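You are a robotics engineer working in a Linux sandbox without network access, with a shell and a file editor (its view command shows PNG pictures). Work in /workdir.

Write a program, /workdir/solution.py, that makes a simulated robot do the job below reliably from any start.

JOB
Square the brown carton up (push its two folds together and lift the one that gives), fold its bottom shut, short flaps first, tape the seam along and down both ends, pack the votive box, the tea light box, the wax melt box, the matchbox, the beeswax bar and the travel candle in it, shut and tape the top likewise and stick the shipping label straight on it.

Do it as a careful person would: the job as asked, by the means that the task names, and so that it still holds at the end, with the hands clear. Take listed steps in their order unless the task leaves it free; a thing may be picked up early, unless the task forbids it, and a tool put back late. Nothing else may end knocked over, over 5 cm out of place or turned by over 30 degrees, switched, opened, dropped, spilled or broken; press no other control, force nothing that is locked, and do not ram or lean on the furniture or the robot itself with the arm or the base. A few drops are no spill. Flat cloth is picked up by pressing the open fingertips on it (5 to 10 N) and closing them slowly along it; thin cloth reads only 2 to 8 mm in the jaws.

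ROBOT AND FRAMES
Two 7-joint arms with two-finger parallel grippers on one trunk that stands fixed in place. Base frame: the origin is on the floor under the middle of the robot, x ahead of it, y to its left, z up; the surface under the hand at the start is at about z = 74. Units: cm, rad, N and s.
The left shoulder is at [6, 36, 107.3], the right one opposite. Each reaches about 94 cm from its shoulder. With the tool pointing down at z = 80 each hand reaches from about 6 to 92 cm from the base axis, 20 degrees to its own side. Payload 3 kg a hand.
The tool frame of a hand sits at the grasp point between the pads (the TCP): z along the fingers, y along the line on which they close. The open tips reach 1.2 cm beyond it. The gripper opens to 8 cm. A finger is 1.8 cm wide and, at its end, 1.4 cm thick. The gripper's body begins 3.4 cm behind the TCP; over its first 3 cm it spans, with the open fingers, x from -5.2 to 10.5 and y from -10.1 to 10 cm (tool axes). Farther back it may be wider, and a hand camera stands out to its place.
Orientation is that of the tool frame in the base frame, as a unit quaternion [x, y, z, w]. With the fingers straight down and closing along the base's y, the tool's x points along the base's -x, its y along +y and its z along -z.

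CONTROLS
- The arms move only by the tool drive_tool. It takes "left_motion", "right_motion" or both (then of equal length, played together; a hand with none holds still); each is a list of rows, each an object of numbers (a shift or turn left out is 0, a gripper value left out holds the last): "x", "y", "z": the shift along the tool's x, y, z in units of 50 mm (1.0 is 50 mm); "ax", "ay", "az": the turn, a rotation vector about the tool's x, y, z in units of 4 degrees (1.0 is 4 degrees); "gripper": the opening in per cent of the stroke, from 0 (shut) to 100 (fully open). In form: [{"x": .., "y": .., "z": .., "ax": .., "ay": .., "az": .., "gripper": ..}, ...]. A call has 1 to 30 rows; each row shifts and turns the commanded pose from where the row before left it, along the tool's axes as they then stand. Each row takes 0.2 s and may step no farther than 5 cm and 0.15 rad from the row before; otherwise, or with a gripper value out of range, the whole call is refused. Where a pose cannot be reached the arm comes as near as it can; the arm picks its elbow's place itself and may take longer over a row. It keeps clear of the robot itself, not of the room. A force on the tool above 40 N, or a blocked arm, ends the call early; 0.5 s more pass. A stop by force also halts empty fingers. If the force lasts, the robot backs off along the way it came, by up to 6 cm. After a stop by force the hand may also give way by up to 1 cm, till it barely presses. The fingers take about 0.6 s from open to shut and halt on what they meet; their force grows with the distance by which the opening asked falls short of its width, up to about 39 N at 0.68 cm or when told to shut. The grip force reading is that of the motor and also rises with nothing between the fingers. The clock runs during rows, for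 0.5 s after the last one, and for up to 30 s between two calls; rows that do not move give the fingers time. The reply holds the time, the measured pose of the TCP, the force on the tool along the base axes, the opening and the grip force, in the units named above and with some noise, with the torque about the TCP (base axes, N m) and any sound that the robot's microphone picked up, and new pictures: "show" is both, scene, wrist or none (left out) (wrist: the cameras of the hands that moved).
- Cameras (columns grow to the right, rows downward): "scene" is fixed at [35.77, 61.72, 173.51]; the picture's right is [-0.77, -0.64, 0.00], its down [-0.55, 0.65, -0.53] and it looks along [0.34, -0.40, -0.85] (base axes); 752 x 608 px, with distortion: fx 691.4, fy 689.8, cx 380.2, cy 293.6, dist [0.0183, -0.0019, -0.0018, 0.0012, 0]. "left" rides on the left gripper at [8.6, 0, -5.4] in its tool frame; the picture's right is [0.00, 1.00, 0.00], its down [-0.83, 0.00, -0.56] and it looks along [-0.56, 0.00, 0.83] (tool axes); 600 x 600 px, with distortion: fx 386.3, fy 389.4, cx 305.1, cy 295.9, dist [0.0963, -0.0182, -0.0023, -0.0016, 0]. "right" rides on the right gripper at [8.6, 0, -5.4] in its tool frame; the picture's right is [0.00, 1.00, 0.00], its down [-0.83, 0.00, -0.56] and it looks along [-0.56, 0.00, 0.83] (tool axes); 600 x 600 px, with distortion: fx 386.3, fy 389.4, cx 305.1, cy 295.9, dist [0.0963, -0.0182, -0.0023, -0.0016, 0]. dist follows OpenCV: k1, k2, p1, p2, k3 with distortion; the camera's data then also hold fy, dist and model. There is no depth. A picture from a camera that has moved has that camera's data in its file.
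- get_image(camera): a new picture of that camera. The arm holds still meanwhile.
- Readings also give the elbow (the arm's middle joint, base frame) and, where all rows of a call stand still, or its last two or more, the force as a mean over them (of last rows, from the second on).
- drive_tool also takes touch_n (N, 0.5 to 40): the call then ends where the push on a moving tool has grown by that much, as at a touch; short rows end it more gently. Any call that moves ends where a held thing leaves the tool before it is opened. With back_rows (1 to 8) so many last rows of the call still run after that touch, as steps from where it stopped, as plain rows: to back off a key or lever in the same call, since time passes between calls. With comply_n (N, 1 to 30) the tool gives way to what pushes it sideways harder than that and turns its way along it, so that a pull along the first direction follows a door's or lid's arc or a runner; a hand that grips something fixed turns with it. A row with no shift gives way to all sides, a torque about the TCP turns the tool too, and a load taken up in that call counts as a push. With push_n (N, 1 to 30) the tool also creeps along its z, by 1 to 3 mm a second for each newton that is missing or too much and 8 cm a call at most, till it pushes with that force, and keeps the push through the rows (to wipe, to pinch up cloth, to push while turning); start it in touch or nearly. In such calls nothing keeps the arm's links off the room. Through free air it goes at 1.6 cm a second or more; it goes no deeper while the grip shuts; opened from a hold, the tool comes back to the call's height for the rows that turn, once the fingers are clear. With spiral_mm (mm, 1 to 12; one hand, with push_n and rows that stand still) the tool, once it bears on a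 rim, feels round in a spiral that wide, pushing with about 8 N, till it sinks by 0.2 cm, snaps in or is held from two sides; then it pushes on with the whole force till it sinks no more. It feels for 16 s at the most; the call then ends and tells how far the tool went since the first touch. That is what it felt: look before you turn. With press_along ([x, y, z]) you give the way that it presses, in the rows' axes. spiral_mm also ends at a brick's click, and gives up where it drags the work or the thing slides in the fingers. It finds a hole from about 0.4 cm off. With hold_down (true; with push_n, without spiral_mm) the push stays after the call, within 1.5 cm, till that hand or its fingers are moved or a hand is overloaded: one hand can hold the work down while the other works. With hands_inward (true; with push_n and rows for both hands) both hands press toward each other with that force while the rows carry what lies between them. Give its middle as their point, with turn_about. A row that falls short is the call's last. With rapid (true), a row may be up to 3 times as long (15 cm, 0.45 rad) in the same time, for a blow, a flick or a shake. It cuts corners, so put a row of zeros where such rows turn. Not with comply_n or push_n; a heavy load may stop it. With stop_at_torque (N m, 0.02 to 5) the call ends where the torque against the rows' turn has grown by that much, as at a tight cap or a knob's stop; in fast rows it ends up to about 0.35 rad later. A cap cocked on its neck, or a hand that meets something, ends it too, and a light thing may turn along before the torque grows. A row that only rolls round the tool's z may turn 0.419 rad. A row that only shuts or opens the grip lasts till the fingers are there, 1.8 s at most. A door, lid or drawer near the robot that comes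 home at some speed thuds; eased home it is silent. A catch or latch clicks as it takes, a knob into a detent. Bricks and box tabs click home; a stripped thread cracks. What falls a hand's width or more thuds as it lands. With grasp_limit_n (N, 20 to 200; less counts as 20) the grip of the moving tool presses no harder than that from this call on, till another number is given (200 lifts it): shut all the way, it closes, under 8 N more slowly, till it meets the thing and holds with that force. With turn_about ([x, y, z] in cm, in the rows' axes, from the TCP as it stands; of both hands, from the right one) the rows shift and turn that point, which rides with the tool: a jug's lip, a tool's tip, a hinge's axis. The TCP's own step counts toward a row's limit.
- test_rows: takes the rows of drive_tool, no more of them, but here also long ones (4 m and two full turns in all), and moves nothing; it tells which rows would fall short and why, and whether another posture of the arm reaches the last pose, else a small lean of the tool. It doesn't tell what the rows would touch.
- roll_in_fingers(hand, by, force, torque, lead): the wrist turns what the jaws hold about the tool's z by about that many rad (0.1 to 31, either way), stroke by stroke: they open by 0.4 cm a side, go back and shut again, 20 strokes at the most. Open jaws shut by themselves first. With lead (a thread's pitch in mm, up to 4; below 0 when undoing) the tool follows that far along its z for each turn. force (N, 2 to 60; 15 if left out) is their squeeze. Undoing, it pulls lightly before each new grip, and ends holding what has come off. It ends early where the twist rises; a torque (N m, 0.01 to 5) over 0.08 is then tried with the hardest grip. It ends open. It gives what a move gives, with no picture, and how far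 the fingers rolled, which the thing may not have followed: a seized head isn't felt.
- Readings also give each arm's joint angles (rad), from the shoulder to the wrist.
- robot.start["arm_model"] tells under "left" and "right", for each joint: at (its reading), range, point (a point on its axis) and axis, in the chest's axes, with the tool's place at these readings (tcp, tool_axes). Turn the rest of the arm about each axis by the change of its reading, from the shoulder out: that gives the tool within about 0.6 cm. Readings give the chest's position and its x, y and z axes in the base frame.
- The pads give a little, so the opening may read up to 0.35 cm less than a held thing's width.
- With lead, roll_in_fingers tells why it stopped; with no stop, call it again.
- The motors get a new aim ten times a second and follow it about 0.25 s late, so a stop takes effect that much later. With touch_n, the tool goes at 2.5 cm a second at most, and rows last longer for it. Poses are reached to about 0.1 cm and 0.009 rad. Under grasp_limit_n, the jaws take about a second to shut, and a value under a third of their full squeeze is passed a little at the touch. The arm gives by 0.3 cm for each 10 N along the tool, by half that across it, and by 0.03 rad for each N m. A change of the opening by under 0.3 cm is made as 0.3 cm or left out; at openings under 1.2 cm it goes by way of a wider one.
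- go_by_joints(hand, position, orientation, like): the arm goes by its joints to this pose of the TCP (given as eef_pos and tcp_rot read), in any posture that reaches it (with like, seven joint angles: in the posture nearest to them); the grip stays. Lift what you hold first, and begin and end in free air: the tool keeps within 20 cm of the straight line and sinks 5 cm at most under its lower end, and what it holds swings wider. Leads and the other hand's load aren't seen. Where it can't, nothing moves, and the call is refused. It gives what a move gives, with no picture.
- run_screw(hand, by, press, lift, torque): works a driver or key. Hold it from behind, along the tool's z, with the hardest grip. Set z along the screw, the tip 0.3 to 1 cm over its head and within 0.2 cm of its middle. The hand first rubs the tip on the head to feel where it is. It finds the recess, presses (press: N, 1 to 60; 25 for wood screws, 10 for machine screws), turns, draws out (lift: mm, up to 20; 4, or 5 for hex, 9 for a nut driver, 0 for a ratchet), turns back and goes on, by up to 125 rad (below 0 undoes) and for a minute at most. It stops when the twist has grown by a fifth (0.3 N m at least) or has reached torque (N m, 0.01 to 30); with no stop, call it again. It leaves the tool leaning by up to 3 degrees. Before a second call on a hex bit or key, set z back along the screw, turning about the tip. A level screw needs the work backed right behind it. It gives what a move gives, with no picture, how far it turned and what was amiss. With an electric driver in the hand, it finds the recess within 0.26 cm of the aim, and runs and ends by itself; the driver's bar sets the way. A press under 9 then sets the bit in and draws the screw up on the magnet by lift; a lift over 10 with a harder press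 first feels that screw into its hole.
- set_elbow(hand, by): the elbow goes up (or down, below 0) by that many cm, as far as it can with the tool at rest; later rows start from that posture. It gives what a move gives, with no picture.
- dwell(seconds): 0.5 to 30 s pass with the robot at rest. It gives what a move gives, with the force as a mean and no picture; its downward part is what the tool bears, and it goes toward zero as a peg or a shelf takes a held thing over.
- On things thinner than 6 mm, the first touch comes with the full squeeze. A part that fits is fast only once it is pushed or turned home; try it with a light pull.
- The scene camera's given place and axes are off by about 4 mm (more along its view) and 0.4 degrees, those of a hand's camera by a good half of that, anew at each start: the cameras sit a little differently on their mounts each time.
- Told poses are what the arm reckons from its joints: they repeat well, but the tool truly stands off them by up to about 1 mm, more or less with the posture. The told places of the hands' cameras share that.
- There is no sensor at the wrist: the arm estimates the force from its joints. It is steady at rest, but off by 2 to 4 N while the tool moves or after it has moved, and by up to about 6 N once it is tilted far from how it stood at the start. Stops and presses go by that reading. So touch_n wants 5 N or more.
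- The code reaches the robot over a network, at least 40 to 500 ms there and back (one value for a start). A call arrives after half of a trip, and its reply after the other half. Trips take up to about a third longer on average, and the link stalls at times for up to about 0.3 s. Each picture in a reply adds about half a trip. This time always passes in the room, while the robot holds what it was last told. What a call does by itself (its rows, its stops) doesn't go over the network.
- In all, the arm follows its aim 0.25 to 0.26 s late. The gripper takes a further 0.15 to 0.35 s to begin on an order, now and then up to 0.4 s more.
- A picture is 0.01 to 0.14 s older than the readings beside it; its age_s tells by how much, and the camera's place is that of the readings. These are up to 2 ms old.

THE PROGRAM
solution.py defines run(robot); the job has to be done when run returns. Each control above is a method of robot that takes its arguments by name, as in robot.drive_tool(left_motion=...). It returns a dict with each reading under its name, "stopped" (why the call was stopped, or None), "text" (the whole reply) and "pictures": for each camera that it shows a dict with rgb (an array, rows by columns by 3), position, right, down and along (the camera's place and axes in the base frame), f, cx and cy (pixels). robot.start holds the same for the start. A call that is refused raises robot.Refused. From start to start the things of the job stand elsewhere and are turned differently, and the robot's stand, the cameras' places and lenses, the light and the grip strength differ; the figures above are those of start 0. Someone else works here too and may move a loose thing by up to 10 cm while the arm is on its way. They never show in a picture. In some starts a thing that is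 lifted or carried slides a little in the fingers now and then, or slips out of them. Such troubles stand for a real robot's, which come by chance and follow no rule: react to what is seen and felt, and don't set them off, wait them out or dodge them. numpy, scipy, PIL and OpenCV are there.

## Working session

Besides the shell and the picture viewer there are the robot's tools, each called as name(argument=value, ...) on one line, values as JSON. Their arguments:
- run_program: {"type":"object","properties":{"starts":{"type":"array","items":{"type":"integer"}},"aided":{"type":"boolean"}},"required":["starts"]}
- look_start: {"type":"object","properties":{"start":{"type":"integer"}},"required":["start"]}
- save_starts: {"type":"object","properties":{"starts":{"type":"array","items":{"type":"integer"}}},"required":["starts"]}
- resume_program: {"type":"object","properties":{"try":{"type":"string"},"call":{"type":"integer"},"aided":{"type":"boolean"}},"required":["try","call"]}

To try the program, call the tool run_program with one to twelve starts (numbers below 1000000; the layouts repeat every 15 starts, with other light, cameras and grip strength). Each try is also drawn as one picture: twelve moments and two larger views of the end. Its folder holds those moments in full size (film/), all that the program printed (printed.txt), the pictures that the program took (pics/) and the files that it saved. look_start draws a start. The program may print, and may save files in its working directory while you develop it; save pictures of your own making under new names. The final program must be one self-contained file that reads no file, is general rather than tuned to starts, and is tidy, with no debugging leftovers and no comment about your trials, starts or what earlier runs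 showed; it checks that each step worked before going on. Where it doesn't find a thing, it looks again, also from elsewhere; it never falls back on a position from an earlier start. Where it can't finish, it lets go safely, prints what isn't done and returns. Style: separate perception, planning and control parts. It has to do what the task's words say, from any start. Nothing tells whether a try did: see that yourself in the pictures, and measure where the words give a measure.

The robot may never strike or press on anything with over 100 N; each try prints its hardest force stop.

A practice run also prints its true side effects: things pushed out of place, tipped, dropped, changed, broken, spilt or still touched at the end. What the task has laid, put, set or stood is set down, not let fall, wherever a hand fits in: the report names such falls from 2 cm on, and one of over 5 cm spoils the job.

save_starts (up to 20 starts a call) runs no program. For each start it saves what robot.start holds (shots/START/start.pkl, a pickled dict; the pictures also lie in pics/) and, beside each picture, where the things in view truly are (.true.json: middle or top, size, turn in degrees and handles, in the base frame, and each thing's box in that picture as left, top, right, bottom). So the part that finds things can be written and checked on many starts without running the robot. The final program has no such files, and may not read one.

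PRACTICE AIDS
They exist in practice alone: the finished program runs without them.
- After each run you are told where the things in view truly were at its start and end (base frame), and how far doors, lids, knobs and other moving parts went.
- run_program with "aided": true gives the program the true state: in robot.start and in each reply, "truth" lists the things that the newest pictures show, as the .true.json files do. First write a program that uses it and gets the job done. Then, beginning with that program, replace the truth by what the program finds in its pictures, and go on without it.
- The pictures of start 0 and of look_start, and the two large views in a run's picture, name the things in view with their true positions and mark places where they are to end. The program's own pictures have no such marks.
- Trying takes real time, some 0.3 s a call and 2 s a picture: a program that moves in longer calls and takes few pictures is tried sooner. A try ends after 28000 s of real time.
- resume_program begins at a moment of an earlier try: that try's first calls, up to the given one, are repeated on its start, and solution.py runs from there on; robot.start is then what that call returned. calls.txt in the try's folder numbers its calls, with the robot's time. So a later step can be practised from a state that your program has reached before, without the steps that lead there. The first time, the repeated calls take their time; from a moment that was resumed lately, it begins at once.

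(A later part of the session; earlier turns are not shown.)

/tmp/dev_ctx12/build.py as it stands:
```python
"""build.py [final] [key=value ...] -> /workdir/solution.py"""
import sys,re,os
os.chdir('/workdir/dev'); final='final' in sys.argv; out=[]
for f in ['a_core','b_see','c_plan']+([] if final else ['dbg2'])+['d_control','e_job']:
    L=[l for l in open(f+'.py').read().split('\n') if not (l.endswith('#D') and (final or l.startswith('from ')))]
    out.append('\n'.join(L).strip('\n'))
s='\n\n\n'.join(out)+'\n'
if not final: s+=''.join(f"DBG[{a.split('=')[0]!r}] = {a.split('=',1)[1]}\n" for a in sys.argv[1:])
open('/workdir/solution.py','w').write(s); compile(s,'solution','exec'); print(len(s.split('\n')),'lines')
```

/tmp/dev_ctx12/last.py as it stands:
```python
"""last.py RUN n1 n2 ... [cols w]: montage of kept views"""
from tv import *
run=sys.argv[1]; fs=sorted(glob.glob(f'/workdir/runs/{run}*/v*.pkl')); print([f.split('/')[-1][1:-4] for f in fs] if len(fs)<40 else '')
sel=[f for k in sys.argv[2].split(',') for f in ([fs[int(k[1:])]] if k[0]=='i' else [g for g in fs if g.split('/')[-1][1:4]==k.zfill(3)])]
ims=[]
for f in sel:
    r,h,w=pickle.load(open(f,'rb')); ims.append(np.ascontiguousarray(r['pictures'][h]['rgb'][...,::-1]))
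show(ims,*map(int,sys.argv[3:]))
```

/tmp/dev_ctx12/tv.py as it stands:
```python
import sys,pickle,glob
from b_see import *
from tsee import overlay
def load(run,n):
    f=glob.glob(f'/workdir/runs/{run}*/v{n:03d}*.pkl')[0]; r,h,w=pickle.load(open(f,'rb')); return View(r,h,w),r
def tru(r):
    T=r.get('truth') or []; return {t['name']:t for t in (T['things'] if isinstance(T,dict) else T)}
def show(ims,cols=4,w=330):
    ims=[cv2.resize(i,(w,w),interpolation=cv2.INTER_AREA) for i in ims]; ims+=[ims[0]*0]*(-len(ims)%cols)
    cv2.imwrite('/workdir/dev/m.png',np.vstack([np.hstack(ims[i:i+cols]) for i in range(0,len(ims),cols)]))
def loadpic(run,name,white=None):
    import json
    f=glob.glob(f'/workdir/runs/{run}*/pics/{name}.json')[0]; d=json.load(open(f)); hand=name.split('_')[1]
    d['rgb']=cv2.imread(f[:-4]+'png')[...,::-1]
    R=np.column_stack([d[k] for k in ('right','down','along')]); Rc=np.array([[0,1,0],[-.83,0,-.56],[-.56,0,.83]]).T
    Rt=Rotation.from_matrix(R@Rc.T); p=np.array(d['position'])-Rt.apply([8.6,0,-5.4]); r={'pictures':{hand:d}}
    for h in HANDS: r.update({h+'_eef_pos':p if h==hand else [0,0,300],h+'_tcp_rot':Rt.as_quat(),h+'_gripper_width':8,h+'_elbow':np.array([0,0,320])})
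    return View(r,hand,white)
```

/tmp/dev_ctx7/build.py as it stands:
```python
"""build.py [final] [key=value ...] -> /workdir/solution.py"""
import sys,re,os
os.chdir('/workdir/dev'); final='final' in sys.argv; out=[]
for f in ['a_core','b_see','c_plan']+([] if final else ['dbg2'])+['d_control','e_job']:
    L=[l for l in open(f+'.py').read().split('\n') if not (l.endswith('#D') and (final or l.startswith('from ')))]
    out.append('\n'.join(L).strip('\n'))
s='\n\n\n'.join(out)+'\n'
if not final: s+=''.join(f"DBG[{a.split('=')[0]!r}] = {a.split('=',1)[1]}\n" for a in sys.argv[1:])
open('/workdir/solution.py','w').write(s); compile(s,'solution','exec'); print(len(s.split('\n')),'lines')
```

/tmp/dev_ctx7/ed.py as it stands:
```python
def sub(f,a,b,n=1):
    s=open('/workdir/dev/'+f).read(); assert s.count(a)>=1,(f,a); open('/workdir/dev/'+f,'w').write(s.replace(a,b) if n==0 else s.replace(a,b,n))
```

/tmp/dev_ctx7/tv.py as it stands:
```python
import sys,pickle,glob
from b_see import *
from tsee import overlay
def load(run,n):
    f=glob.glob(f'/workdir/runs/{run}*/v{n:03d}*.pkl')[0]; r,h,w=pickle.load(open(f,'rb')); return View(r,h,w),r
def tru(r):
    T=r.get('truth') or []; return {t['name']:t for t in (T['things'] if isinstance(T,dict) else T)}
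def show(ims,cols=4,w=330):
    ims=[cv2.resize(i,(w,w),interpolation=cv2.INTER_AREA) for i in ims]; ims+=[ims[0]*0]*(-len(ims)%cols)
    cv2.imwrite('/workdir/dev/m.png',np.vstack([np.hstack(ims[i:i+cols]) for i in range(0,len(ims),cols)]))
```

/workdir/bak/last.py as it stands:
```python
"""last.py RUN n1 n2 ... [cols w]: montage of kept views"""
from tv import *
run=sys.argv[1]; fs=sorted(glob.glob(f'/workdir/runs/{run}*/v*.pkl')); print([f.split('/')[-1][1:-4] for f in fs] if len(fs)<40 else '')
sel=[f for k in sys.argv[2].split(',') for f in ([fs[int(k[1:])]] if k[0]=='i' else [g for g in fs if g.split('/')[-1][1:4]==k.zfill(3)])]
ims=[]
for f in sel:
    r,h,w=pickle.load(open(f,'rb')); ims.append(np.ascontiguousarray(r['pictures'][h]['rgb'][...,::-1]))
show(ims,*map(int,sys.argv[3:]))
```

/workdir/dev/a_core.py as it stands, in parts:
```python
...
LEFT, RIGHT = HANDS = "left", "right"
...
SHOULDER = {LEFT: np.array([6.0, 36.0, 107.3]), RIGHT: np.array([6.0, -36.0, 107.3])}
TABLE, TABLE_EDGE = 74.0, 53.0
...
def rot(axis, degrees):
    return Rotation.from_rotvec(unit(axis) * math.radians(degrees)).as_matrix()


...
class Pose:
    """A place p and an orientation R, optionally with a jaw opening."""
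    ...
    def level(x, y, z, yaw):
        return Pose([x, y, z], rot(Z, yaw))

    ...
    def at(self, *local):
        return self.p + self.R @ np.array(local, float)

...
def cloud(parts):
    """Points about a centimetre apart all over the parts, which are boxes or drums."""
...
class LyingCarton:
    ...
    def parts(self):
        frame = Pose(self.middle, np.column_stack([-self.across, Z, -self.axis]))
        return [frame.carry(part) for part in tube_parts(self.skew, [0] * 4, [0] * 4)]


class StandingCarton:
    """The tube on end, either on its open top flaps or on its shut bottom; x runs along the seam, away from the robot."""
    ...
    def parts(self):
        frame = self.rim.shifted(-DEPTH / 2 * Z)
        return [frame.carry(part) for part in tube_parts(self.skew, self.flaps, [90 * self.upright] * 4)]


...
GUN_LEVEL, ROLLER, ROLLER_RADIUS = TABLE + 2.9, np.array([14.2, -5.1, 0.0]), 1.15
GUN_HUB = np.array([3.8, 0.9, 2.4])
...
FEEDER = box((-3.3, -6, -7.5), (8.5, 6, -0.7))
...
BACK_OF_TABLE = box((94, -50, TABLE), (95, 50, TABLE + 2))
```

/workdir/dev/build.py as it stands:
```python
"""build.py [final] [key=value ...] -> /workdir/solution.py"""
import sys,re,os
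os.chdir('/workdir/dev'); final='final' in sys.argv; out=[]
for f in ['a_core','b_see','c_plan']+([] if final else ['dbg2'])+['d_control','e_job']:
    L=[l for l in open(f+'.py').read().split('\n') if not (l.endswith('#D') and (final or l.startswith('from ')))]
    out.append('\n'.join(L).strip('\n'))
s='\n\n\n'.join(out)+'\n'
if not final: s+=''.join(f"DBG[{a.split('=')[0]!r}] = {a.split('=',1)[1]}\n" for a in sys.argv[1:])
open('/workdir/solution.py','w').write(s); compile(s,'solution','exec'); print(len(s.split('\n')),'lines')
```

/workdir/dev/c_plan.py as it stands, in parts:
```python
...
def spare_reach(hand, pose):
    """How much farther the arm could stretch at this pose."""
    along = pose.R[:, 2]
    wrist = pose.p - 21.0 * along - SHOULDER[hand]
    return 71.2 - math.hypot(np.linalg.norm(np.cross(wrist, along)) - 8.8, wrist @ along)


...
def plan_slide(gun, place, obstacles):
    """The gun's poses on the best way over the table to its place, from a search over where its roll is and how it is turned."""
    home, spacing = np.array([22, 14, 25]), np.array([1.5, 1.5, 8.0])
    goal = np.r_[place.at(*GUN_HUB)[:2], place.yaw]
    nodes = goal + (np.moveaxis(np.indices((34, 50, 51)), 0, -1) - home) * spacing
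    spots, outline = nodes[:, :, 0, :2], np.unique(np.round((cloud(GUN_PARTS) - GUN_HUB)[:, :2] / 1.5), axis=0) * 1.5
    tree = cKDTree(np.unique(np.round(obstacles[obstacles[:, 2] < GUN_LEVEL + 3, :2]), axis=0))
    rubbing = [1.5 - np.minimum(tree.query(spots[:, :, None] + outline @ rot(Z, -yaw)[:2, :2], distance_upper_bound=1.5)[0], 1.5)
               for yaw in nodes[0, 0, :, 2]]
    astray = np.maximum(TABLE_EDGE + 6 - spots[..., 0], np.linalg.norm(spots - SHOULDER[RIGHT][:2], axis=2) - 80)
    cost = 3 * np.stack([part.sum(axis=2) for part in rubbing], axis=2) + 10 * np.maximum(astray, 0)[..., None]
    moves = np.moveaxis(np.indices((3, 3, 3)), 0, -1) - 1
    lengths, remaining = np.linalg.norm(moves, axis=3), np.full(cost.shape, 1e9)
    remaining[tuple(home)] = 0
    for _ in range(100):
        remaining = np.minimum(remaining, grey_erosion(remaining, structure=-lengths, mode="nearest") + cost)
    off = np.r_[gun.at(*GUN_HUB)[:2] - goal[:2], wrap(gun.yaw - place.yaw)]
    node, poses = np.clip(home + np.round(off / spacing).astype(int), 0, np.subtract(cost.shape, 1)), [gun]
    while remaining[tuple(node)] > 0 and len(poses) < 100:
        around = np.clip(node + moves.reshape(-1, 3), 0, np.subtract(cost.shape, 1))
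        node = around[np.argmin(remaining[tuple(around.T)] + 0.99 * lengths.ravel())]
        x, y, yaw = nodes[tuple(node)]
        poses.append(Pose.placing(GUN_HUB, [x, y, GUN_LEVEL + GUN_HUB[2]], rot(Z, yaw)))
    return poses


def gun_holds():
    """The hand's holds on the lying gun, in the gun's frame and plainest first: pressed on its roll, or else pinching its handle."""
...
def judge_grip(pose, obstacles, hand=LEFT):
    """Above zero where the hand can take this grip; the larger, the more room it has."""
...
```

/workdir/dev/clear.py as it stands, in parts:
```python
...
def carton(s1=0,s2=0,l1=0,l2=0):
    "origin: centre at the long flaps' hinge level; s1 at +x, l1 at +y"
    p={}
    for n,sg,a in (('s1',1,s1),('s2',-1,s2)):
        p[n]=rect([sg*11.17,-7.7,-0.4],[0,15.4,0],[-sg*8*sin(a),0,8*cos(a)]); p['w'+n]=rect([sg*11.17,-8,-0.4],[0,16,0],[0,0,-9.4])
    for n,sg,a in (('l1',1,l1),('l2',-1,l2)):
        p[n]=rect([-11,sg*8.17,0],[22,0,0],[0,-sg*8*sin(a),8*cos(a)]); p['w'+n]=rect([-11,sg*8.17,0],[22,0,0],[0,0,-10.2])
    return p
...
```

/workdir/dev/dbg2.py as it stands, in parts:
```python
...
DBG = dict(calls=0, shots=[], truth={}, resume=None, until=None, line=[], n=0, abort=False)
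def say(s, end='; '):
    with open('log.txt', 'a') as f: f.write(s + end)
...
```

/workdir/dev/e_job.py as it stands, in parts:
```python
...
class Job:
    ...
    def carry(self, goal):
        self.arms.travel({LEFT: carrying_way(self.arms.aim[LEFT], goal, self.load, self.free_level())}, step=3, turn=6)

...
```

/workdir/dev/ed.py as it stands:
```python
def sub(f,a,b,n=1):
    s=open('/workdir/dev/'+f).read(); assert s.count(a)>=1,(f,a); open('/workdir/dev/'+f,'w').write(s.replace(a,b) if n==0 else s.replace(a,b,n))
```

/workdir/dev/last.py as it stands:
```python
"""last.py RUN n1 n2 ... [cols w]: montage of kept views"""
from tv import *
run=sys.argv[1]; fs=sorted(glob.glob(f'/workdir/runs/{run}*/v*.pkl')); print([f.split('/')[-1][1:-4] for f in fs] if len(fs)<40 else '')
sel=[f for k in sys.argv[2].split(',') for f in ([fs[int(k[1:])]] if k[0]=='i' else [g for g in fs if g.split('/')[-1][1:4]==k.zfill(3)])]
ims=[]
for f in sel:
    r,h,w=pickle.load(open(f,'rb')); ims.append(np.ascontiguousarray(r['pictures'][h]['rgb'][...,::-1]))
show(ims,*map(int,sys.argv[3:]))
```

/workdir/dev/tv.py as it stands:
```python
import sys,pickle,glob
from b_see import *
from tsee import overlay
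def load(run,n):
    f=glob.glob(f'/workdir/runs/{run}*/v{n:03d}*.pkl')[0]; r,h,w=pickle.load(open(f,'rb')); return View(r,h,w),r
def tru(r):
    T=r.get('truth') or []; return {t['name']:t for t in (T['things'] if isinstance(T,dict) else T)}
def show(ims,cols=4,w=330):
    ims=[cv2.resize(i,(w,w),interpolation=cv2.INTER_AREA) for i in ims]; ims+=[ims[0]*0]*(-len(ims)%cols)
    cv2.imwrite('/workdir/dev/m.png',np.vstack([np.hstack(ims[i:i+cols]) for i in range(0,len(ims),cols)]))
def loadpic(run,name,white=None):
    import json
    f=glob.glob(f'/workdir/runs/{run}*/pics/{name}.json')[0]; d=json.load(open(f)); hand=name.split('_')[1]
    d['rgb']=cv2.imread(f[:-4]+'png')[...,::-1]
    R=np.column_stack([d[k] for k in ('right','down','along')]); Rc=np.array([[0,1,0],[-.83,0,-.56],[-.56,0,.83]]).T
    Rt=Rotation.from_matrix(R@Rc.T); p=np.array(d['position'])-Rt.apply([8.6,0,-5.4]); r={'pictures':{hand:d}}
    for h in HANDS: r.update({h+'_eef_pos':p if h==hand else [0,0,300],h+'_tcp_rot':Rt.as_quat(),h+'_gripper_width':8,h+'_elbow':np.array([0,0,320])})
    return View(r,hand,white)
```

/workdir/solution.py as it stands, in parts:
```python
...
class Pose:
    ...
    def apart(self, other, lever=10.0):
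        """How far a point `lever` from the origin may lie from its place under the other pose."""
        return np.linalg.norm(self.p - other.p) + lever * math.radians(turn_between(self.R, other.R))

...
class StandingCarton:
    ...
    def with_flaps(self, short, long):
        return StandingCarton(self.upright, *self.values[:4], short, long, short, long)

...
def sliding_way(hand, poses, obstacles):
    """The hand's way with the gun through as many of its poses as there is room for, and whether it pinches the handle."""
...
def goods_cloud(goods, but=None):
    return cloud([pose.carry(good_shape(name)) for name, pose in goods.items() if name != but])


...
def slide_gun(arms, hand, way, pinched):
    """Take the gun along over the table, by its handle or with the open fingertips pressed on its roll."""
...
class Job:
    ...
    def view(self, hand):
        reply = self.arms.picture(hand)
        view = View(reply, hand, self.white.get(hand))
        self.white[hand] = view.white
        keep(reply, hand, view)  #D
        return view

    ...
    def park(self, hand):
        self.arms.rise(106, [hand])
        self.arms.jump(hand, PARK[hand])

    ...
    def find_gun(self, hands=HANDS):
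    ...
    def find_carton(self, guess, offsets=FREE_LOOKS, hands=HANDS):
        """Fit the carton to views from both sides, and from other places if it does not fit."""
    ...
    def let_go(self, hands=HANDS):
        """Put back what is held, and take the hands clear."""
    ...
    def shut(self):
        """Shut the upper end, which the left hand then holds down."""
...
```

```bash
cd /workdir/dev; ./lg 101; cat t_tow3.py; grep -n "def judge_grip" -A16 c_plan.py; grep -n "def spare_reach" -A14 c_plan.py;  grep -n "BACK_OF_TABLE\|^GUN_" a_core.py c_plan.py b_see.py
```

```text
== 101_start80
 [118] shut: gun q0.01; gun@127 unseen; gun@129 unseen; gun@131 unseen; stray r 90,17,-124 n0; gun e0.6,-0.2,1 q0.87; stray l 90,17,-124 n1;  FAILED@138 the tape gun lies out of reach shut_and_tape:2284 tidy_gun:2241;  L[81.8,31.0,105.1]F[-1,1,0]w8.0 R[44.0,-36.1,110.0]F[0,-1,1]w8.0; gun@146 unseen; gun@148 unseen; gun@150 unseen; gun q0.58; stray r 90,17,-124 n0; gun e0.5,-0.2,1 q0.87; stray l 90,17,-124 n1;  FAILED@157 the tape gun lies out of reach shut_and_tape:2284 tidy_gun:2241;  L[81.9,31.0,105.0]F[0,2,-1]w8.0 R[44.0,-36.0,110.0]F[-1,0,1]w8.0; gun@165 unseen; gun@167 unseen; gun@169 unseen; gun q0.58; stray r 90,17,-124 n0; gun e0.6,-0.2,1 q0.87; stray l 90,17,-124 n1;  FAILED@176 the tape gun lies out of reach shut_and_tape:2284 tidy_gun:2241;  L[81.8,31.0,105.0]F[-1,1,-1]w8.0 R[44.0,-36.0,110.0]F[0,-1,0]w8.0; gun@184 unseen; gun@186 unseen; gun@188 unseen; gun q0.60; gun q0.69; stray r 90,17,-124 n0; gun e0.6,-0.3,1 q0.86; stray l 90,17,-124 n1;  FAILED@195 the tape gun lies out of reach persist:1989 seal:2305 persist:1989 shut_and_tape:2284 tidy_gun:2241;  L[81.8,30.9,105.0]F[0,0,0]w8.0 R[44.0,-36.0,110.0]F[0,-1,1]w8.0; 

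import time,sys
from c_plan import *
from layouts import truth
rng=np.random.default_rng(int(sys.argv[1])); tot=ok=0
for k in range(int(sys.argv[1]),4,2):
    T=truth(k)
    if 'red tape gun' not in T or 'shipping label' not in T: continue
    g=T['red tape gun']; l=T['shipping label']
    place=Pose.level(*g['centre'],g['yaw']); feeder=Pose.level(*l['centre'],l['yaw']+90).carry(FEEDER)
    st=plan_station(place,cloud([place.carry(p) for p in GUN_PARTS])); out=[]
    for up in (False,True):
        c=StandingCarton(up,st.p[0]+0.5,st.p[1]-1,-5,90,78,53,78,53)
        obs=cloud([*c.parts(),feeder,BACK_OF_TABLE]); tree=cKDTree(cloud([*c.parts(),feeder])); n=0
        for _ in range(200):
            if n==4: break
            if n<2: gun=Pose.level(rng.uniform(78,86),rng.uniform(2,14),GUN_LEVEL,rng.uniform(-110,-60))
            else: gun=Pose.level(rng.uniform(80,90),rng.uniform(14,22),GUN_LEVEL,rng.uniform(-135,-55))
            if tree.query(cloud([gun.carry(p) for p in GUN_PARTS]))[0].min()<0.6: continue
            n+=1; t=time.time(); s=f'({gun.p[0]:.0f},{gun.p[1]:.0f},{gun.yaw:.0f})'; tot+=1; worst=9
            for it in range(7):
                if gun.apart(place)<3: s=s+f'ok' +('' if worst>0.45 else f'w{worst:.1f}'); ok+=1; break
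                poses=plan_slide(gun,place,obs)
                for h in (RIGHT,LEFT):
                    way,pin=sliding_way(h,poses,obs)
                    if len(way)>1: break
                else: s+=f'NOWAY{gun.at(*GUN_HUB)[:2].round()}{gun.yaw:.0f}'; break
                s+=f'{h[0]}{len(way)}'+'p'*pin
                worst=min(worst,*(tree.query(cloud([q.carry(p) for p in GUN_PARTS]))[0].min() for q in poses[1:len(way)]))
                gun=poses[len(way)-1]
            else: s+='FAIL'
            out.append(s+(f' {time.time()-t:.0f}s' if time.time()-t>40 else ''))
        print(k,up,' '.join(out),flush=True); out=[]
print(ok,tot)
302:def judge_grip(pose, obstacles, hand=LEFT):
303-    """Above zero where the hand can take this grip; the larger, the more room it has."""
304-    reach = min(spare_reach(hand, pose) - 0.6, spare_reach(hand, pose.backed(5)))
305-    limits = min(max(reach, reach / 2), (156 - abs(wrist_roll(hand, pose))) / 20, 9.2 - pose.jaw, 1.0)
306-    if limits < -0.6:
307-        return limits
308-    lowest = pose.carry(np.vstack([box(*corners) for corners in hand_boxes(0)[:3]]))[:, 2].min()
309-    return min(limits, (28 - wrist_bend(hand, pose)) / 5, lowest - TABLE - 0.3, wrist_gap(hand, pose, obstacles) - 1,
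310-               *(hand_gap(pose.backed(back), min(pose.jaw, 8), obstacles) - 0.3 for back in (0, 2.5, 5, 8)))
311-
312-
313-def packing_grip(name, good, obstacles):
314-    """The grip that takes the good just as it is to be set in the carton, with its merit."""
315-    grips = [grip_on(name, *SLOTS[name][2:], turn) for turn in range(0, 360, {CANDLE: 15, VOTIVE: 90}.get(name, 180))]
316-    merit, _, best = max((judge_grip(good * grip, obstacles), -abs(wrist_roll(LEFT, good * grip) + 30), k) for k, grip in enumerate(grips))
317-    return merit, grips[best]
318-
11:def spare_reach(hand, pose):
12-    """How much farther the arm could stretch at this pose."""
13-    along = pose.R[:, 2]
14-    wrist = pose.p - 21.0 * along - SHOULDER[hand]
15-    return 71.2 - math.hypot(np.linalg.norm(np.cross(wrist, along)) - 8.8, wrist @ along)
16-
17-
18-def within_reach(hand, pose, spare):
19-    """The pose, drawn toward the shoulder if the arm would have less reach to spare."""
20-    return pose.shifted(max(0, spare - spare_reach(hand, pose)) * unit(SHOULDER[hand] - pose.p))
21-
22-
23-def forearm_end(hand, pose):
24-    along, wrist = pose.R[:, 2], pose.at(0, 0, -21)
25-    return wrist + 8.8 * unit(np.cross(along, np.cross(SHOULDER[hand] - wrist, along)))
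a_core.py:258:GUN_LEVEL, ROLLER, ROLLER_RADIUS = TABLE + 2.9, np.array([14.2, -5.1, 0.0]), 1.15
a_core.py:259:GUN_HUB = np.array([3.8, 0.9, 2.4])
a_core.py:260:GUN_HANDLE, GUN_ROLL = box((-15.3, -2.8, -1.6), (-2.3, -0.6, 1.6)), drum(*GUN_HUB[:2], 5.3, -2.4, 2.4)
a_core.py:261:GUN_PARTS = [GUN_HANDLE, GUN_ROLL, box((8, -6.3, -2.9), (15.4, -1.5, 2.9))]
a_core.py:262:GUN_GRASP = Pose(np.array([-4.2, -1.7, 1.3]) - ROLLER, DOWN)
a_core.py:276:BACK_OF_TABLE = box((94, -50, TABLE), (95, 50, TABLE + 2))
```

```bash
cd /workdir/dev; cat > t_.py <<'EOF'
import time
from c_plan import *
place=Pose.level(73.9,-19.1,76.9,10); feeder=Pose.level(77.5,-34,81.5,0).carry(FEEDER)
c=StandingCarton(False,63.9,8.3,-6,88,88,53,88,53)
obs=cloud([*c.parts(),feeder,BACK_OF_TABLE])
gun=Pose.level(89.9,16.9,GUN_LEVEL,-124)
t=time.time(); poses=plan_slide(gun,place,obs); print(time.time()-t)
for p in poses: print(p.at(*GUN_HUB)[:2].round(1),round(p.yaw),end='; ')
t=time.time()
for hold,pin in gun_holds():
    j=[judge_grip(g*hold,obs,LEFT) for g in poses[:5]]
    if max(j[:2])>-0.15: print(pin,hold.p.round(1),(gun*hold).R[:,2].round(2),(gun*hold).R[:,0].round(2),np.round(j,2),round(spare_reach(LEFT,gun*hold),1))
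print(time.time()-t)
EOF
./rp t_.py
```

```text
2.443134069442749
[88.5 13.2] -124; [86.5 12.4] -118; [86.5 10.9] -110; [85.   9.4] -102; [83.5  7.9] -94; [82.   6.4] -86; [82.   4.9] -86; [80.5  3.4] -94; [80.5  1.9] -94; [79.   0.4] -102; [79.  -1.1] -110; [79.  -2.6] -110; [79.  -4.1] -110; [79.  -5.6] -110; [77.5 -7.1] -110; [76.  -8.6] -110; [ 76.  -10.1] -110; [ 76.  -11.6] -110; [ 74.5 -13.1] -110; [ 74.5 -14.6] -110; [ 74.5 -16.1] -110; [ 73.  -17.6] -110; [ 73.  -19.1] -110; [ 71.5 -20.6] -110; [ 70.  -22.1] -102; [ 70.  -22.1] -94; [ 70.  -22.1] -86; [ 68.5 -20.6] -78; [ 67.  -19.1] -70; [ 67.  -17.6] -62; [ 67.  -16.1] -54; [ 68.5 -14.6] -46; [ 70.  -13.1] -38; [ 71.5 -13.1] -30; [ 73.  -14.6] -22; [ 74.5 -16.1] -14; [ 76.  -17.6] -6; [ 77.5 -17.6] 2; [ 77.5 -17.6] 10; False [ 1.8 -2.6  3.9] [ 0.17 -0.35 -0.92] [-0.4   0.83 -0.39] [-0.   -2.96 -3.05 -3.46 -5.67] 1.2
False [ 1.7 -2.8  3.9] [ 0.25 -0.52 -0.82] [-0.36  0.74 -0.57] [-0.   -2.96 -3.09 -4.06 -6.65] 2.8
True [-7.  -1.7  0.3] [ 0.31 -0.21 -0.93] [0.56 0.83 0.  ] [-1.31  0.64  1.   -0.66 -2.8 ] -2.0
True [-7.  -1.7  0.3] [ 0.31 -0.21 -0.93] [-0.56 -0.83 -0.  ] [-1.31  0.64  0.84 -0.66 -2.8 ] -2.0
True [-10.   -1.7   0.3] [ 0.44  0.01 -0.9 ] [0.46 0.86 0.24] [-1.24  0.66  0.79 -1.52 -3.76] -1.9
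True [-7.  -1.7  0.3] [ 0.44  0.01 -0.9 ] [0.46 0.86 0.24] [-0.59  0.25 -1.75 -4.07 -6.05] -0.6
True [-13.   -1.7   0.3] [ 0.55  0.23 -0.8 ] [0.33 0.82 0.46] [-1.54  0.01 -0.41 -3.69 -5.63] -2.5
1.9580130577087402
```

```bash
cd /workdir/dev; cp c_plan.py c_plan_100.py; cat > p_.py <<'EOF'
from ed import sub
sub('c_plan.py', '''    astray = np.maximum(TABLE_EDGE + 6 - spots[..., 0], np.linalg.norm(spots - SHOULDER[RIGHT][:2], axis=2) - 80)
    cost = 3 * np.stack([part.sum(axis=2) for part in rubbing], axis=2) + 10 * np.maximum(astray, 0)[..., None]
''', '''    handles = nodes[..., :2] + np.array([rot(Z, yaw) @ (np.array([-12, -1.7, 0]) - GUN_HUB) for yaw in nodes[0, 0, :, 2]])[:, :2]
    astray = np.min([np.maximum(np.linalg.norm(held - SHOULDER[hand][:2], axis=3) - 80, room - tree.query(held)[0])
                     for hand in HANDS for held, room in ((nodes[..., :2], 5), (handles, 8))], axis=0)
    cost = 3 * np.stack([part.sum(axis=2) for part in rubbing], axis=2) + 10 * np.maximum(np.maximum(astray, TABLE_EDGE + 6 - nodes[..., 0]), 0)
''')
EOF
python p_.py; ./rp t_.py; (./rp t_tow3.py 0 > tow0.txt 2>&1 &) ; timeout 560 ./rp t_tow3.py 1 > tow1.txt 2>&1; cat tow0.txt tow1.txt
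```

```text
2.5264482498168945
[88.5 13.2] -124; [86.5 15.4] -118; [86.5 15.4] -110; [85.  13.9] -102; [85.  12.4] -94; [85.  10.9] -94; [85.   9.4] -94; [85.   7.9] -94; [85.   6.4] -94; [85.   4.9] -94; [85.   3.4] -94; [85.   1.9] -94; [83.5  0.4] -102; [82.  -1.1] -102; [80.5 -2.6] -110; [79.  -4.1] -110; [79.  -5.6] -110; [77.5 -7.1] -110; [76.  -8.6] -110; [ 76.  -10.1] -110; [ 76.  -11.6] -110; [ 74.5 -13.1] -110; [ 74.5 -14.6] -110; [ 74.5 -16.1] -110; [ 73.  -17.6] -110; [ 73.  -19.1] -110; [ 71.5 -20.6] -110; [ 70.  -22.1] -102; [ 70.  -22.1] -94; [ 70.  -22.1] -86; [ 68.5 -20.6] -78; [ 67.  -19.1] -70; [ 67.  -17.6] -62; [ 67.  -16.1] -54; [ 68.5 -14.6] -46; [ 70.  -13.1] -38; [ 71.5 -13.1] -30; [ 73.  -14.6] -22; [ 74.5 -16.1] -14; [ 76.  -17.6] -6; [ 77.5 -17.6] 2; [ 77.5 -17.6] 10; False [ 1.8 -2.6  3.9] [ 0.17 -0.35 -0.92] [-0.4   0.83 -0.39] [-0.   -1.37 -2.19 -3.13 -3.19] 1.2
False [ 0.8 -2.1  3.9] [ 0.11 -0.56 -0.82] [-0.16  0.8  -0.57] [-0.57  0.86 -0.34 -1.98 -3.18] -0.5
False [ 1.7 -2.8  3.9] [ 0.25 -0.52 -0.82] [-0.36  0.74 -0.57] [-0.   -1.28 -2.04 -3.01 -3.16] 2.8
True [-10.   -1.7   0.3] [ 0.31 -0.21 -0.93] [0.56 0.83 0.  ] [-2.02 -0.11  1.    1.    1.  ] -3.4
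True [-10.   -1.7   0.3] [ 0.31 -0.21 -0.93] [-0.56 -0.83 -0.  ] [-2.02 -0.11  1.    1.    0.41] -3.4
True [-7.  -1.7  0.3] [ 0.31 -0.21 -0.93] [0.56 0.83 0.  ] [-1.31  0.96  1.    1.    1.  ] -2.0
True [-7.  -1.7  0.3] [ 0.31 -0.21 -0.93] [-0.56 -0.83 -0.  ] [-1.31  0.96  1.    0.18 -0.82] -2.0
True [-13.   -1.7   0.3] [ 0.44  0.01 -0.9 ] [0.46 0.86 0.24] [-1.92 -0.07  1.    1.    1.  ] -3.2
True [-10.   -1.7   0.3] [ 0.44  0.01 -0.9 ] [0.46 0.86 0.24] [-1.24  0.94  1.    1.    0.16] -1.9
True [-7.  -1.7  0.3] [ 0.44  0.01 -0.9 ] [0.46 0.86 0.24] [-0.59  1.    1.   -0.2  -2.42] -0.6
True [-13.   -1.7   0.3] [ 0.55  0.23 -0.8 ] [0.33 0.82 0.46] [-1.54  0.37  0.46  0.33 -2.31] -2.5
True [-10.   -1.7   0.3] [ 0.55  0.23 -0.8 ] [0.33 0.82 0.46] [-0.9   0.46  0.46 -2.51 -4.72] -1.2
1.936690330505371
0 False (83,5,-108)l4pr8r17ok (83,11,-83)l7pr8r17ok (89,14,-77)l10pr8r17ok (81,19,-83)l13pr8r17ok
0 True (86,10,-77)l7pr18r7ok (84,7,-103)l4pr18r7ok (87,18,-110)l12pr19r7ok (85,21,-60)l15pr18r7ok
2 False (83,6,-90)l5pr25r4ok (85,5,-79)NOWAY[87.  1.]-79 (81,21,-72)l15pr25r4ok (83,15,-99)l11pr25r4ok
1 False (86,6,-89)l6pr29r3ok (85,7,-83)l6pr29r3ok (85,15,-103)l10pr29r3ok (82,16,-75)l11pr29r3ok
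1 True (86,11,-83)l7pr29r3okw0.4 (82,3,-79)NOWAY[84. -0.]-79 (88,19,-62)l13pr29r3okw0.4 (81,19,-67)l13pr29r3okw0.4
3 False (83,5,-68)NOWAY[85.  2.]-68 (82,8,-72)l7pr8r17ok (81,21,-80)l14pr8r17ok (88,16,-71)l12pr8r17ok
3 True (85,13,-86)l8pr14r11ok (84,12,-96)l8pr14r11ok (82,19,-71)l13pr14r11ok (90,15,-96)l11pr14r11ok
14 16
```

```bash
cd /workdir/dev; cat tow0.txt | tail -2; cat > x_astray.py <<'EOF'
_restore=restore
def restore(job,steps):
    steps=_restore(job,steps)
    job.shut(); job.let_go(); job.find_carton(job.carton.with_flaps(88,53)); job.park(LEFT); job.find_gun(); job.park(RIGHT)
    obs=np.vstack([cloud([*job.carton.parts(),job.feeder,BACK_OF_TABLE]),goods_cloud(job.goods)])
    x,y,yaw=DBG['target']; gun=Pose.level(x,y,GUN_LEVEL,yaw); legs=[]
    for it in range(5):
        if gun.apart(job.gun)<2: break
        poses=plan_slide(gun,job.gun,obs)
        for h in (RIGHT,LEFT):
            way,pin=sliding_way(h,poses,obs)
            if len(way)>1: break
        else: say('NOWAY'); break
        legs.append((h,way,pin)); gun=poses[len(way)-1]
    say(str([(h,len(w),p) for h,w,p in legs]))
    for h,way,pin in legs[::-1]:
        try: slide_gun(job.arms,h,way[::-1],pin)
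        except Failed as why: say('X '+str(why)[:80]); job.let_go()
        job.view(h); T=DBG['shots'][-1].get('red tape gun'); say(str(T and (np.round(T['centre'][:2]),T['yaw'])))
        job.park(h)
    job.gun_astray=True
    return steps
EOF
grep -n "shots" dbg2.py | head -5; python build.py resume="('100_start91',95)" until="'turn'" target="(85,15,-103)"; cat x_astray.py >> ../solution.py
```

```text
2 True (84,5,-107)l4pr25r4ok (83,6,-76)l2pl6pr25r4ok (81,19,-61)l14pr25r4ok (84,22,-95)l15pr25r4ok
15 16
3:DBG = dict(calls=0, shots=[], truth={}, resume=None, until=None, line=[], n=0, abort=False)
21:    DBG['shots'] = DBG['shots'][-1:] + [T]; DBG['n'] = DBG['calls']
24:    t = DBG['shots'][-1].get(name); n = name.split()[-1 if name[0] in 'rs' else 0][:3]
31:    for s in DBG['shots'][-len(views):]: T.update(s)
49:    t = DBG['shots'][-1].get(name)
2401 lines
```

resume_program(try="100_start91", call=95, aided=true)

```text
start 91: the program ran to its end; ended at 970 s after 426 calls; force stops 0; side effects: none; picture: runs/102_start91/film.png
truly, at the start (base frame, cm): brown carton middle [73.0, 18.0, 74.2], turned -90.0 degrees; votive box middle [73.2, 57.1, 76.1], turned 25.0 degrees; brown carton inside top [68.5, 18.0, 82.3], turned -90.0 degrees; tea light box middle [73.5, 46.4, 75.7], turned -29.0 degrees; wax melt box middle [85.4, 47.4, 75.4], turned -173.0 degrees; matchbox middle [67.3, 34.0, 74.9], turned -155.0 degrees; beeswax bar middle [86.1, 36.8, 75.1], turned -153.0 degrees; travel candle middle [65.2, 56.2, 75.8], turned 12.0 degrees; shipping label middle [77.5, -34.0, 81.5], turned -90.0 degrees; brown carton back bottom flap middle [63.9, 2.0, 75.1], turned to 0.0 degrees (shut 90.0, open 0.0); brown carton right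 bottom flap middle [64.3, -1.0, 74.5], turned to -0.0 degrees (shut 90.0, open 0.0); brown carton left bottom flap middle [64.3, 21.0, 74.8], turned to 0.0 degrees (shut 90.0, open 0.0); brown carton back wall middle [73.0, 2.0, 75.1], turned to 178.0 degrees (shut 90.0, open 0.0); brown carton front bottom flap middle [63.9, 18.0, 74.2], turned to 0.0 degrees (shut 90.0, open 0.0); red tape gun middle [73.9, -19.1, 76.9], turned 10.0 degrees; brown carton left wall middle [73.0, 21.0, 74.8], turned to 2.0 degrees (shut 90.0, open 0.0)
truly, at the end (base frame, cm): brown carton middle [53.2, 22.5, 87.1], turned -151.0 degrees; votive box middle [73.2, 57.1, 76.1], turned 25.0 degrees; tea light box middle [73.5, 46.4, 75.7], turned -29.0 degrees; wax melt box middle [85.4, 47.4, 75.4], turned -173.0 degrees; matchbox middle [67.3, 34.0, 74.9], turned -156.0 degrees; beeswax bar middle [86.1, 36.8, 75.1], turned -153.0 degrees; travel candle middle [65.2, 56.2, 75.8], turned 12.0 degrees; shipping label middle [77.5, -34.0, 81.5], turned -90.0 degrees; brown carton front bottom flap middle [54.7, 19.7, 94.7], turned to 52.6 degrees (shut 90.0, open 0.0); brown carton back bottom flap middle [59.4, 11.0, 94.7], turned to 52.5 degrees (shut 90.0, open 0.0); brown carton right bottom flap middle [50.9, 11.9, 92.0], turned to 87.5 degrees (shut 90.0, open 0.0); brown carton left bottom flap middle [63.3, 18.8, 92.0], turned to 87.5 degrees (shut 90.0, open 0.0); brown carton back wall middle [61.0, 8.1, 87.1], turned to 90.3 degrees (shut 90.0, open 0.0); brown carton right wall middle [47.3, 9.9, 87.1], turned to 89.7 degrees (shut 90.0, open 0.0); brown carton left wall middle [66.9, 20.7, 87.1], turned to 89.7 degrees (shut 90.0, open 0.0); brown carton right top flap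 middle [47.3, 9.9, 78.4], turned to -0.0 degrees (shut 90.0, open 0.0)
truly, parts that move: brown carton back bottom flap turns from 90 (shut) to 0 (open) degrees: 0 at the start, -2.6 to 90.3 on the way, 52.5 at the end; brown carton right bottom flap turns from 90 (shut) to 0 (open) degrees: -0 at the start, -0 to 115 on the way, 87.5 at the end; brown carton left bottom flap turns from 90 (shut) to 0 (open) degrees: 0 at the start, 0 to 114.4 on the way, 87.5 at the end; brown carton back wall turns from 90 (shut) to 0 (open) degrees: 178 at the start, 45 to 178 on the way, 90.3 at the end; brown carton front bottom flap turns from 90 (shut) to 0 (open) degrees: 0 at the start, -1.5 to 90.3 on the way, 52.6 at the end; brown carton left wall turns from 90 (shut) to 0 (open) degrees: 2 at the start, 2 to 135 on the way, 89.7 at the end; brown carton left top flap turns from 90 (shut) to 0 (open) degrees: 0 at the start, 0 to 0 on the way, -0 at the end; brown carton front top flap turns from 90 (shut) to 0 (open) degrees: 0 at the start, -0.3 to 0.6 on the way, -0.3 at the end
Trying again: right hand out of reach, approached as far as the arm can: row 12 (row 12: joint 5 at its end (1 is at the shoulder); short by 0.8 cm and 0.087 rad)
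Trying again: right hand out of reach, approached as far as the arm can: row 12 (row 12: joint 5 at its end (1 is at the shoulder); short by 0.8 cm and 0.087 rad)
Trying again: right hand out of reach, approached as far as the arm can: row 4 (row 4: the arm is stretched; short by 1.2 cm and 0.0 rad)
Trying again: right hand out of reach, approached as far as the arm can: row 3 (row 3: the arm is stretched; short by 0.5 cm and 0.0 rad)
Trying again: right hand out of reach, approached as far as the arm can: row 3 (row 3: the arm is stretched; short by 0.5 cm and 0.0 rad)
Trying again: right hand out of reach, approached as far as the arm can: row 3 (row 3: the arm is stretched; short by 0.6 cm and 0.0 rad)
Trying again: right hand out of reach, approached as far as the arm can: row 3 (row 3: the arm is stretched; short by 0.4 cm and 0.0 rad)
Trying again: right hand out of reach, approached as far as the arm can: row 3 (row 3: the arm is stretched; short by 1.2 cm and 0.0 rad)
Trying again: right hand out of reach, approached as far as the arm can: row 4 (row 4: the arm is stretched; short by 3.4 cm and 0.0 rad)
Trying again: right hand out of reach, approached as far as the arm can: row 4 (row 4: the arm is stretched; short by 3.5 cm and 0.0 rad)
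Trying again: right hand out of reach, approached as far as the arm can: row 3 (row 3: the arm is stretched; short by 0.3 cm and 0.0 rad)
Stopped: right hand out of reach, approached as far as the arm can: row 4 (row 4: the arm is stretched; short by 3.5 cm and 0.0 rad). Not done: shut and tape the bottom; put the tape gun aside; turn the carton over; pack the goods; shut and tape the top; stick the label on; get the label straight; put the tape gun back.
```

```bash
cd /workdir/dev; head -c 3000 ../runs/102_start91/log.txt
```

```text
C99 63,8,-0 s80; C112 63,8,-5 s87; C133 63,7,-8 s89; C140 61,7,-8 s89; [('left', 11, True), ('right', 26, False), ('right', 3, False)]; (array([ 71., -18.]), 3.0); (array([77.,  1.]), -93.0); !166 slide_gun: stopped in row 21 (left hand): the arm was blocked; the commanded pose is now the measured one; X stopped in row 21 (left hand): the arm was blocked; the commanded pose is now th; (array([77.,  1.]), -93.0); 
[172] shut: C176 59,17,30 s89; stray r 77,1,-92 n15; C196 59,17,30 s89; !211 shut_long_flaps<shut: right hand out of reach, approached as far as the arm can: row 12 (row 12: joint 5 at its end (1 is at the shoulder); short by 0.8; 
FAILED@211 right hand out of reach, approached as far as the arm can: row 12 (row shut_and_tape:2287 shut:2201 shut_long_flaps:1497 move:1259;  L[57.6,15.8,94.2]F[2,2,11]w7.9 R[52.5,-4.2,98.8]F[-2,-2,-2]w1.6; !216 rise<let_go<seal: right hand out of reach, approached as far as the arm can: row 1 (row 1: joint 5 at its end (1 is at the shoulder); short by 1.2 c; !220 rise<look<find_carton<shut: right hand out of reach, approached as far as the arm can: row 1 (row 1: joint 5 at its end (1 is at the shoulder); short by 2.1 c; ~!221 jump<look<find_carton<shut: right hand out of reach, approached as far as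 the arm can: row 1 (row 1: joint 5 at its end (1 is at the shoulder); short by 3.7 c; C225 59,17,29 s90; !241 shut_long_flaps<shut: right hand out of reach, approached as far as the arm can: row 12 (row 12: joint 5 at its end (1 is at the shoulder); short by 0.8; 
FAILED@241 right hand out of reach, approached as far as the arm can: row 12 (row shut_and_tape:2287 shut:2201 shut_long_flaps:1497 move:1259;  L[57.6,15.8,94.1]F[3,2,10]w7.9 R[52.6,-4.4,98.7]F[-1,-1,-1]w1.6; !246 rise<let_go<seal: right hand out of reach, approached as far as the arm can: row 1 (row 1: joint 5 at its end (1 is at the shoulder); short by 0.4 c; !250 rise<look<find_carton<shut: right hand out of reach, approached as far as the arm can: row 1 (row 1: joint 1, 5 at its end (1 is at the shoulder); short by 0.; ~!251 jump<look<find_carton<shut: right hand out of reach, approached as far as the arm can: row 1 (row 1: joint 1, 5 at its end (1 is at the shoulder); short by 3.; C255 59,17,29 s90; ~C@278 q0.97 59.5,16.9,27,91,91,93,90,94 e-0.0,0.6,0 th90 ; !289 approach<start_tape: right hand out of reach, approached as far as the arm can: row 4 (row 4: the arm is stretched; short by 1.2 cm and 0.0 rad); 
FAILED@289 right hand out of reach, approached as far as the arm can: row 4 (row  start_tape:2276 approach:1577 travel:1277;  L[57.5,15.3,93.8]F[-1,0,25]w7.9 R[76.6,-1.6,92.4]F[-1,-2,-6]w2.2; gun-0.1; C@302 q0.96 59.6,16.9,27,90,92,93,90,93 e0.1,0.6,0 th90 ; !312 approach<start_tape: right hand out of reach, approached as far as the arm can: row 3 (row 3: the arm is stretched; short by 0.5 cm and 0.0 rad); 
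FAILED@312 right hand out of reach, approached as far as the arm can: row 3 (row  start_tape:2276 approach:1577 travel:1277;  L[57.5,15.3,93
```

View /workdir/runs/102_start91/film.png

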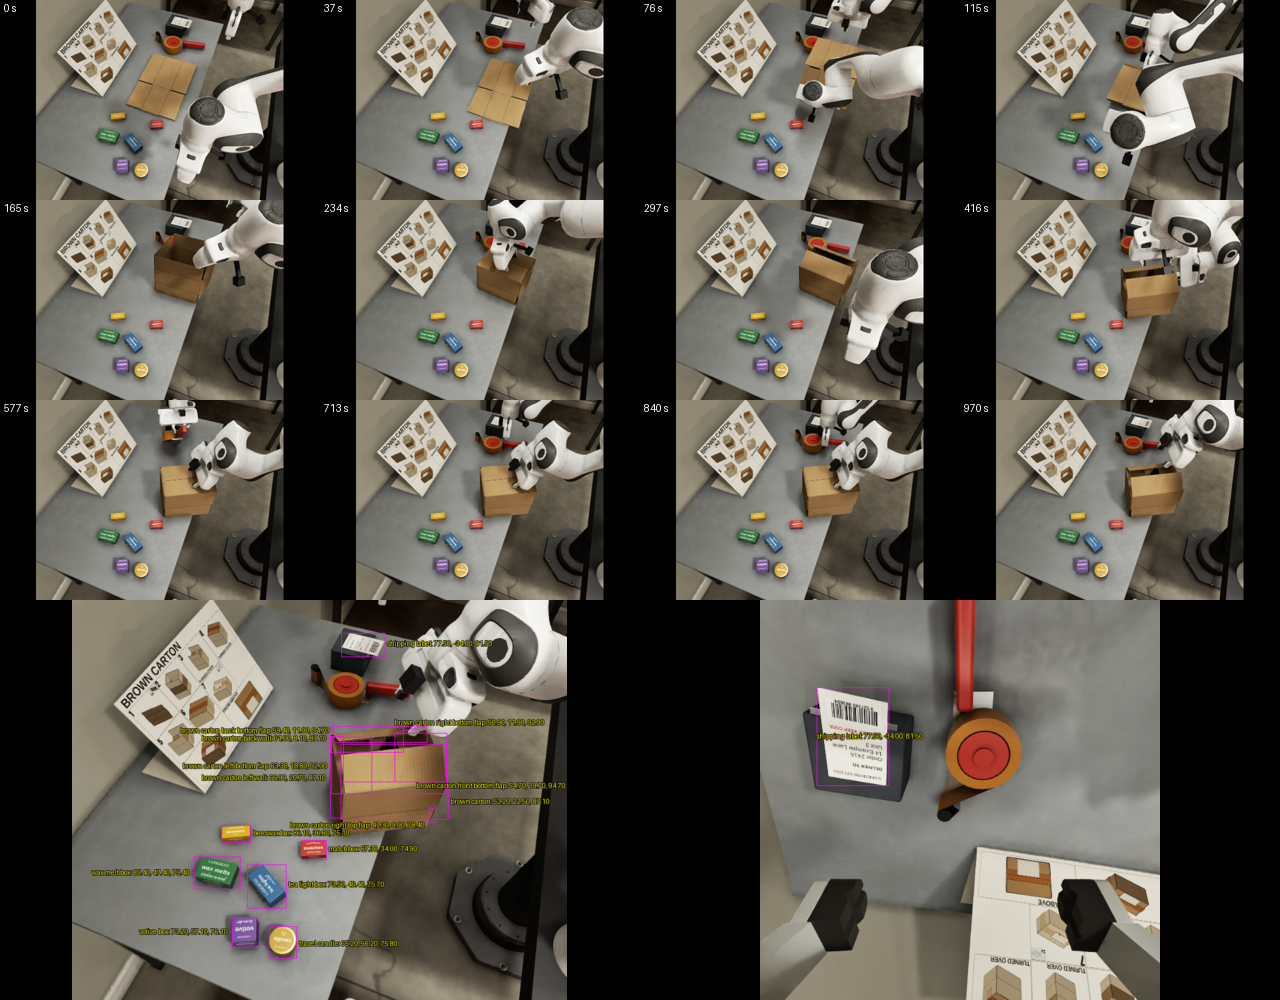

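```bash
cd /workdir/runs; cat 09[0-8]*/printed.txt 100*/printed.txt 2>/dev/null | grep -v "^The carton is packed" | sed -E 's/row [0-9]+/row N/; s/; the commanded.*//; s/\(row.*//' | cut -c1-110 | sort | uniq -c | sort -rn | head -30; grep -l "carton has moved" */printed.txt; ls 102_start91 | grep "^v1[3-7]" | tr '\n' ' '
```

```text
     21 Trying again: the tape gun cannot be found
     20 Trying again: the tape gun lies out of reach
     16 Trying again: stopped in row N (right hand): the held thing left the tool
     16 Trying again: stopped in row N (left hand): the held thing left the tool
     15 Could not put it back: the gun has slipped out of the fingers
     14 Trying again: the goods are not where they were seen
      7 Trying again: the tape tore on the way
      6 Trying again: the label has stayed on the finger
      4 Trying again: stopped in row N (left hand): the force on the tool changed by as much as was asked
      3 Trying again: no tape was laid on the near wall
      2 Trying again: stopped in row N (right hand): the force on the tool passed its limit at 40 N (the readings are 
      2 Trying again: no tape was laid on the far wall
      2 The strip has torn on the way, or does not show on both end walls.
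      2 Stopped: the tape gun cannot be found. Not done: shut and tape the top; stick the label on; get the label stra
      1 Trying again: the tape does not hold the flaps
      1 Trying again: the gun has turned in the fingers
      1 Trying again: the gun has slid in the fingers
      1 Trying again: the fingers did not close on the votive box
      1 Trying again: the fingers did not close on the travel candle
      1 Trying again: the fingers did not close on the tea light box
      1 Trying again: stopped in row N (left hand): the force on the tool passed its limit at 52 N (the readings are f
      1 Trying again: stopped in row N (left hand): the force on the tool passed its limit at 51 N (the readings are f
      1 Trying again: right hand out of reach, approached as far as the arm can: row N 
      1 Trying again: left hand out of reach, approached as far as the arm can: row N 
      1 Traceback (most recent call last):
      1 Stopped: the tape tore on the way. Not done: shut and tape the top; stick the label on; get the label straight
      1 Stopped: the tape gun lies out of reach. Not done: shut and tape the bottom; put the tape gun aside; turn the 
      1 Stopped: the tape gun lies out of reach. Not done: put the tape gun aside; turn the carton over; pack the good
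      1 Stopped: the label does not lie straight on the carton. Not done: get the label straight; put the tape gun bac
      1 Stopped: the goods are not where they were seen. Not done: pack the goods; shut and tape the top; stick the la
v133r.pkl v138l.pkl v140r.pkl v143r.pkl v150r.pkl v162r.pkl v170l.pkl v174l.pkl v176r.pkl v179r.pkl 
```

```bash
cd /workdir/dev; ./rp last.py 102_start91 i10,i11,i12,i13,i14,i15,i16,i17 4 400 | tail -1
```

```text
(no output)
```

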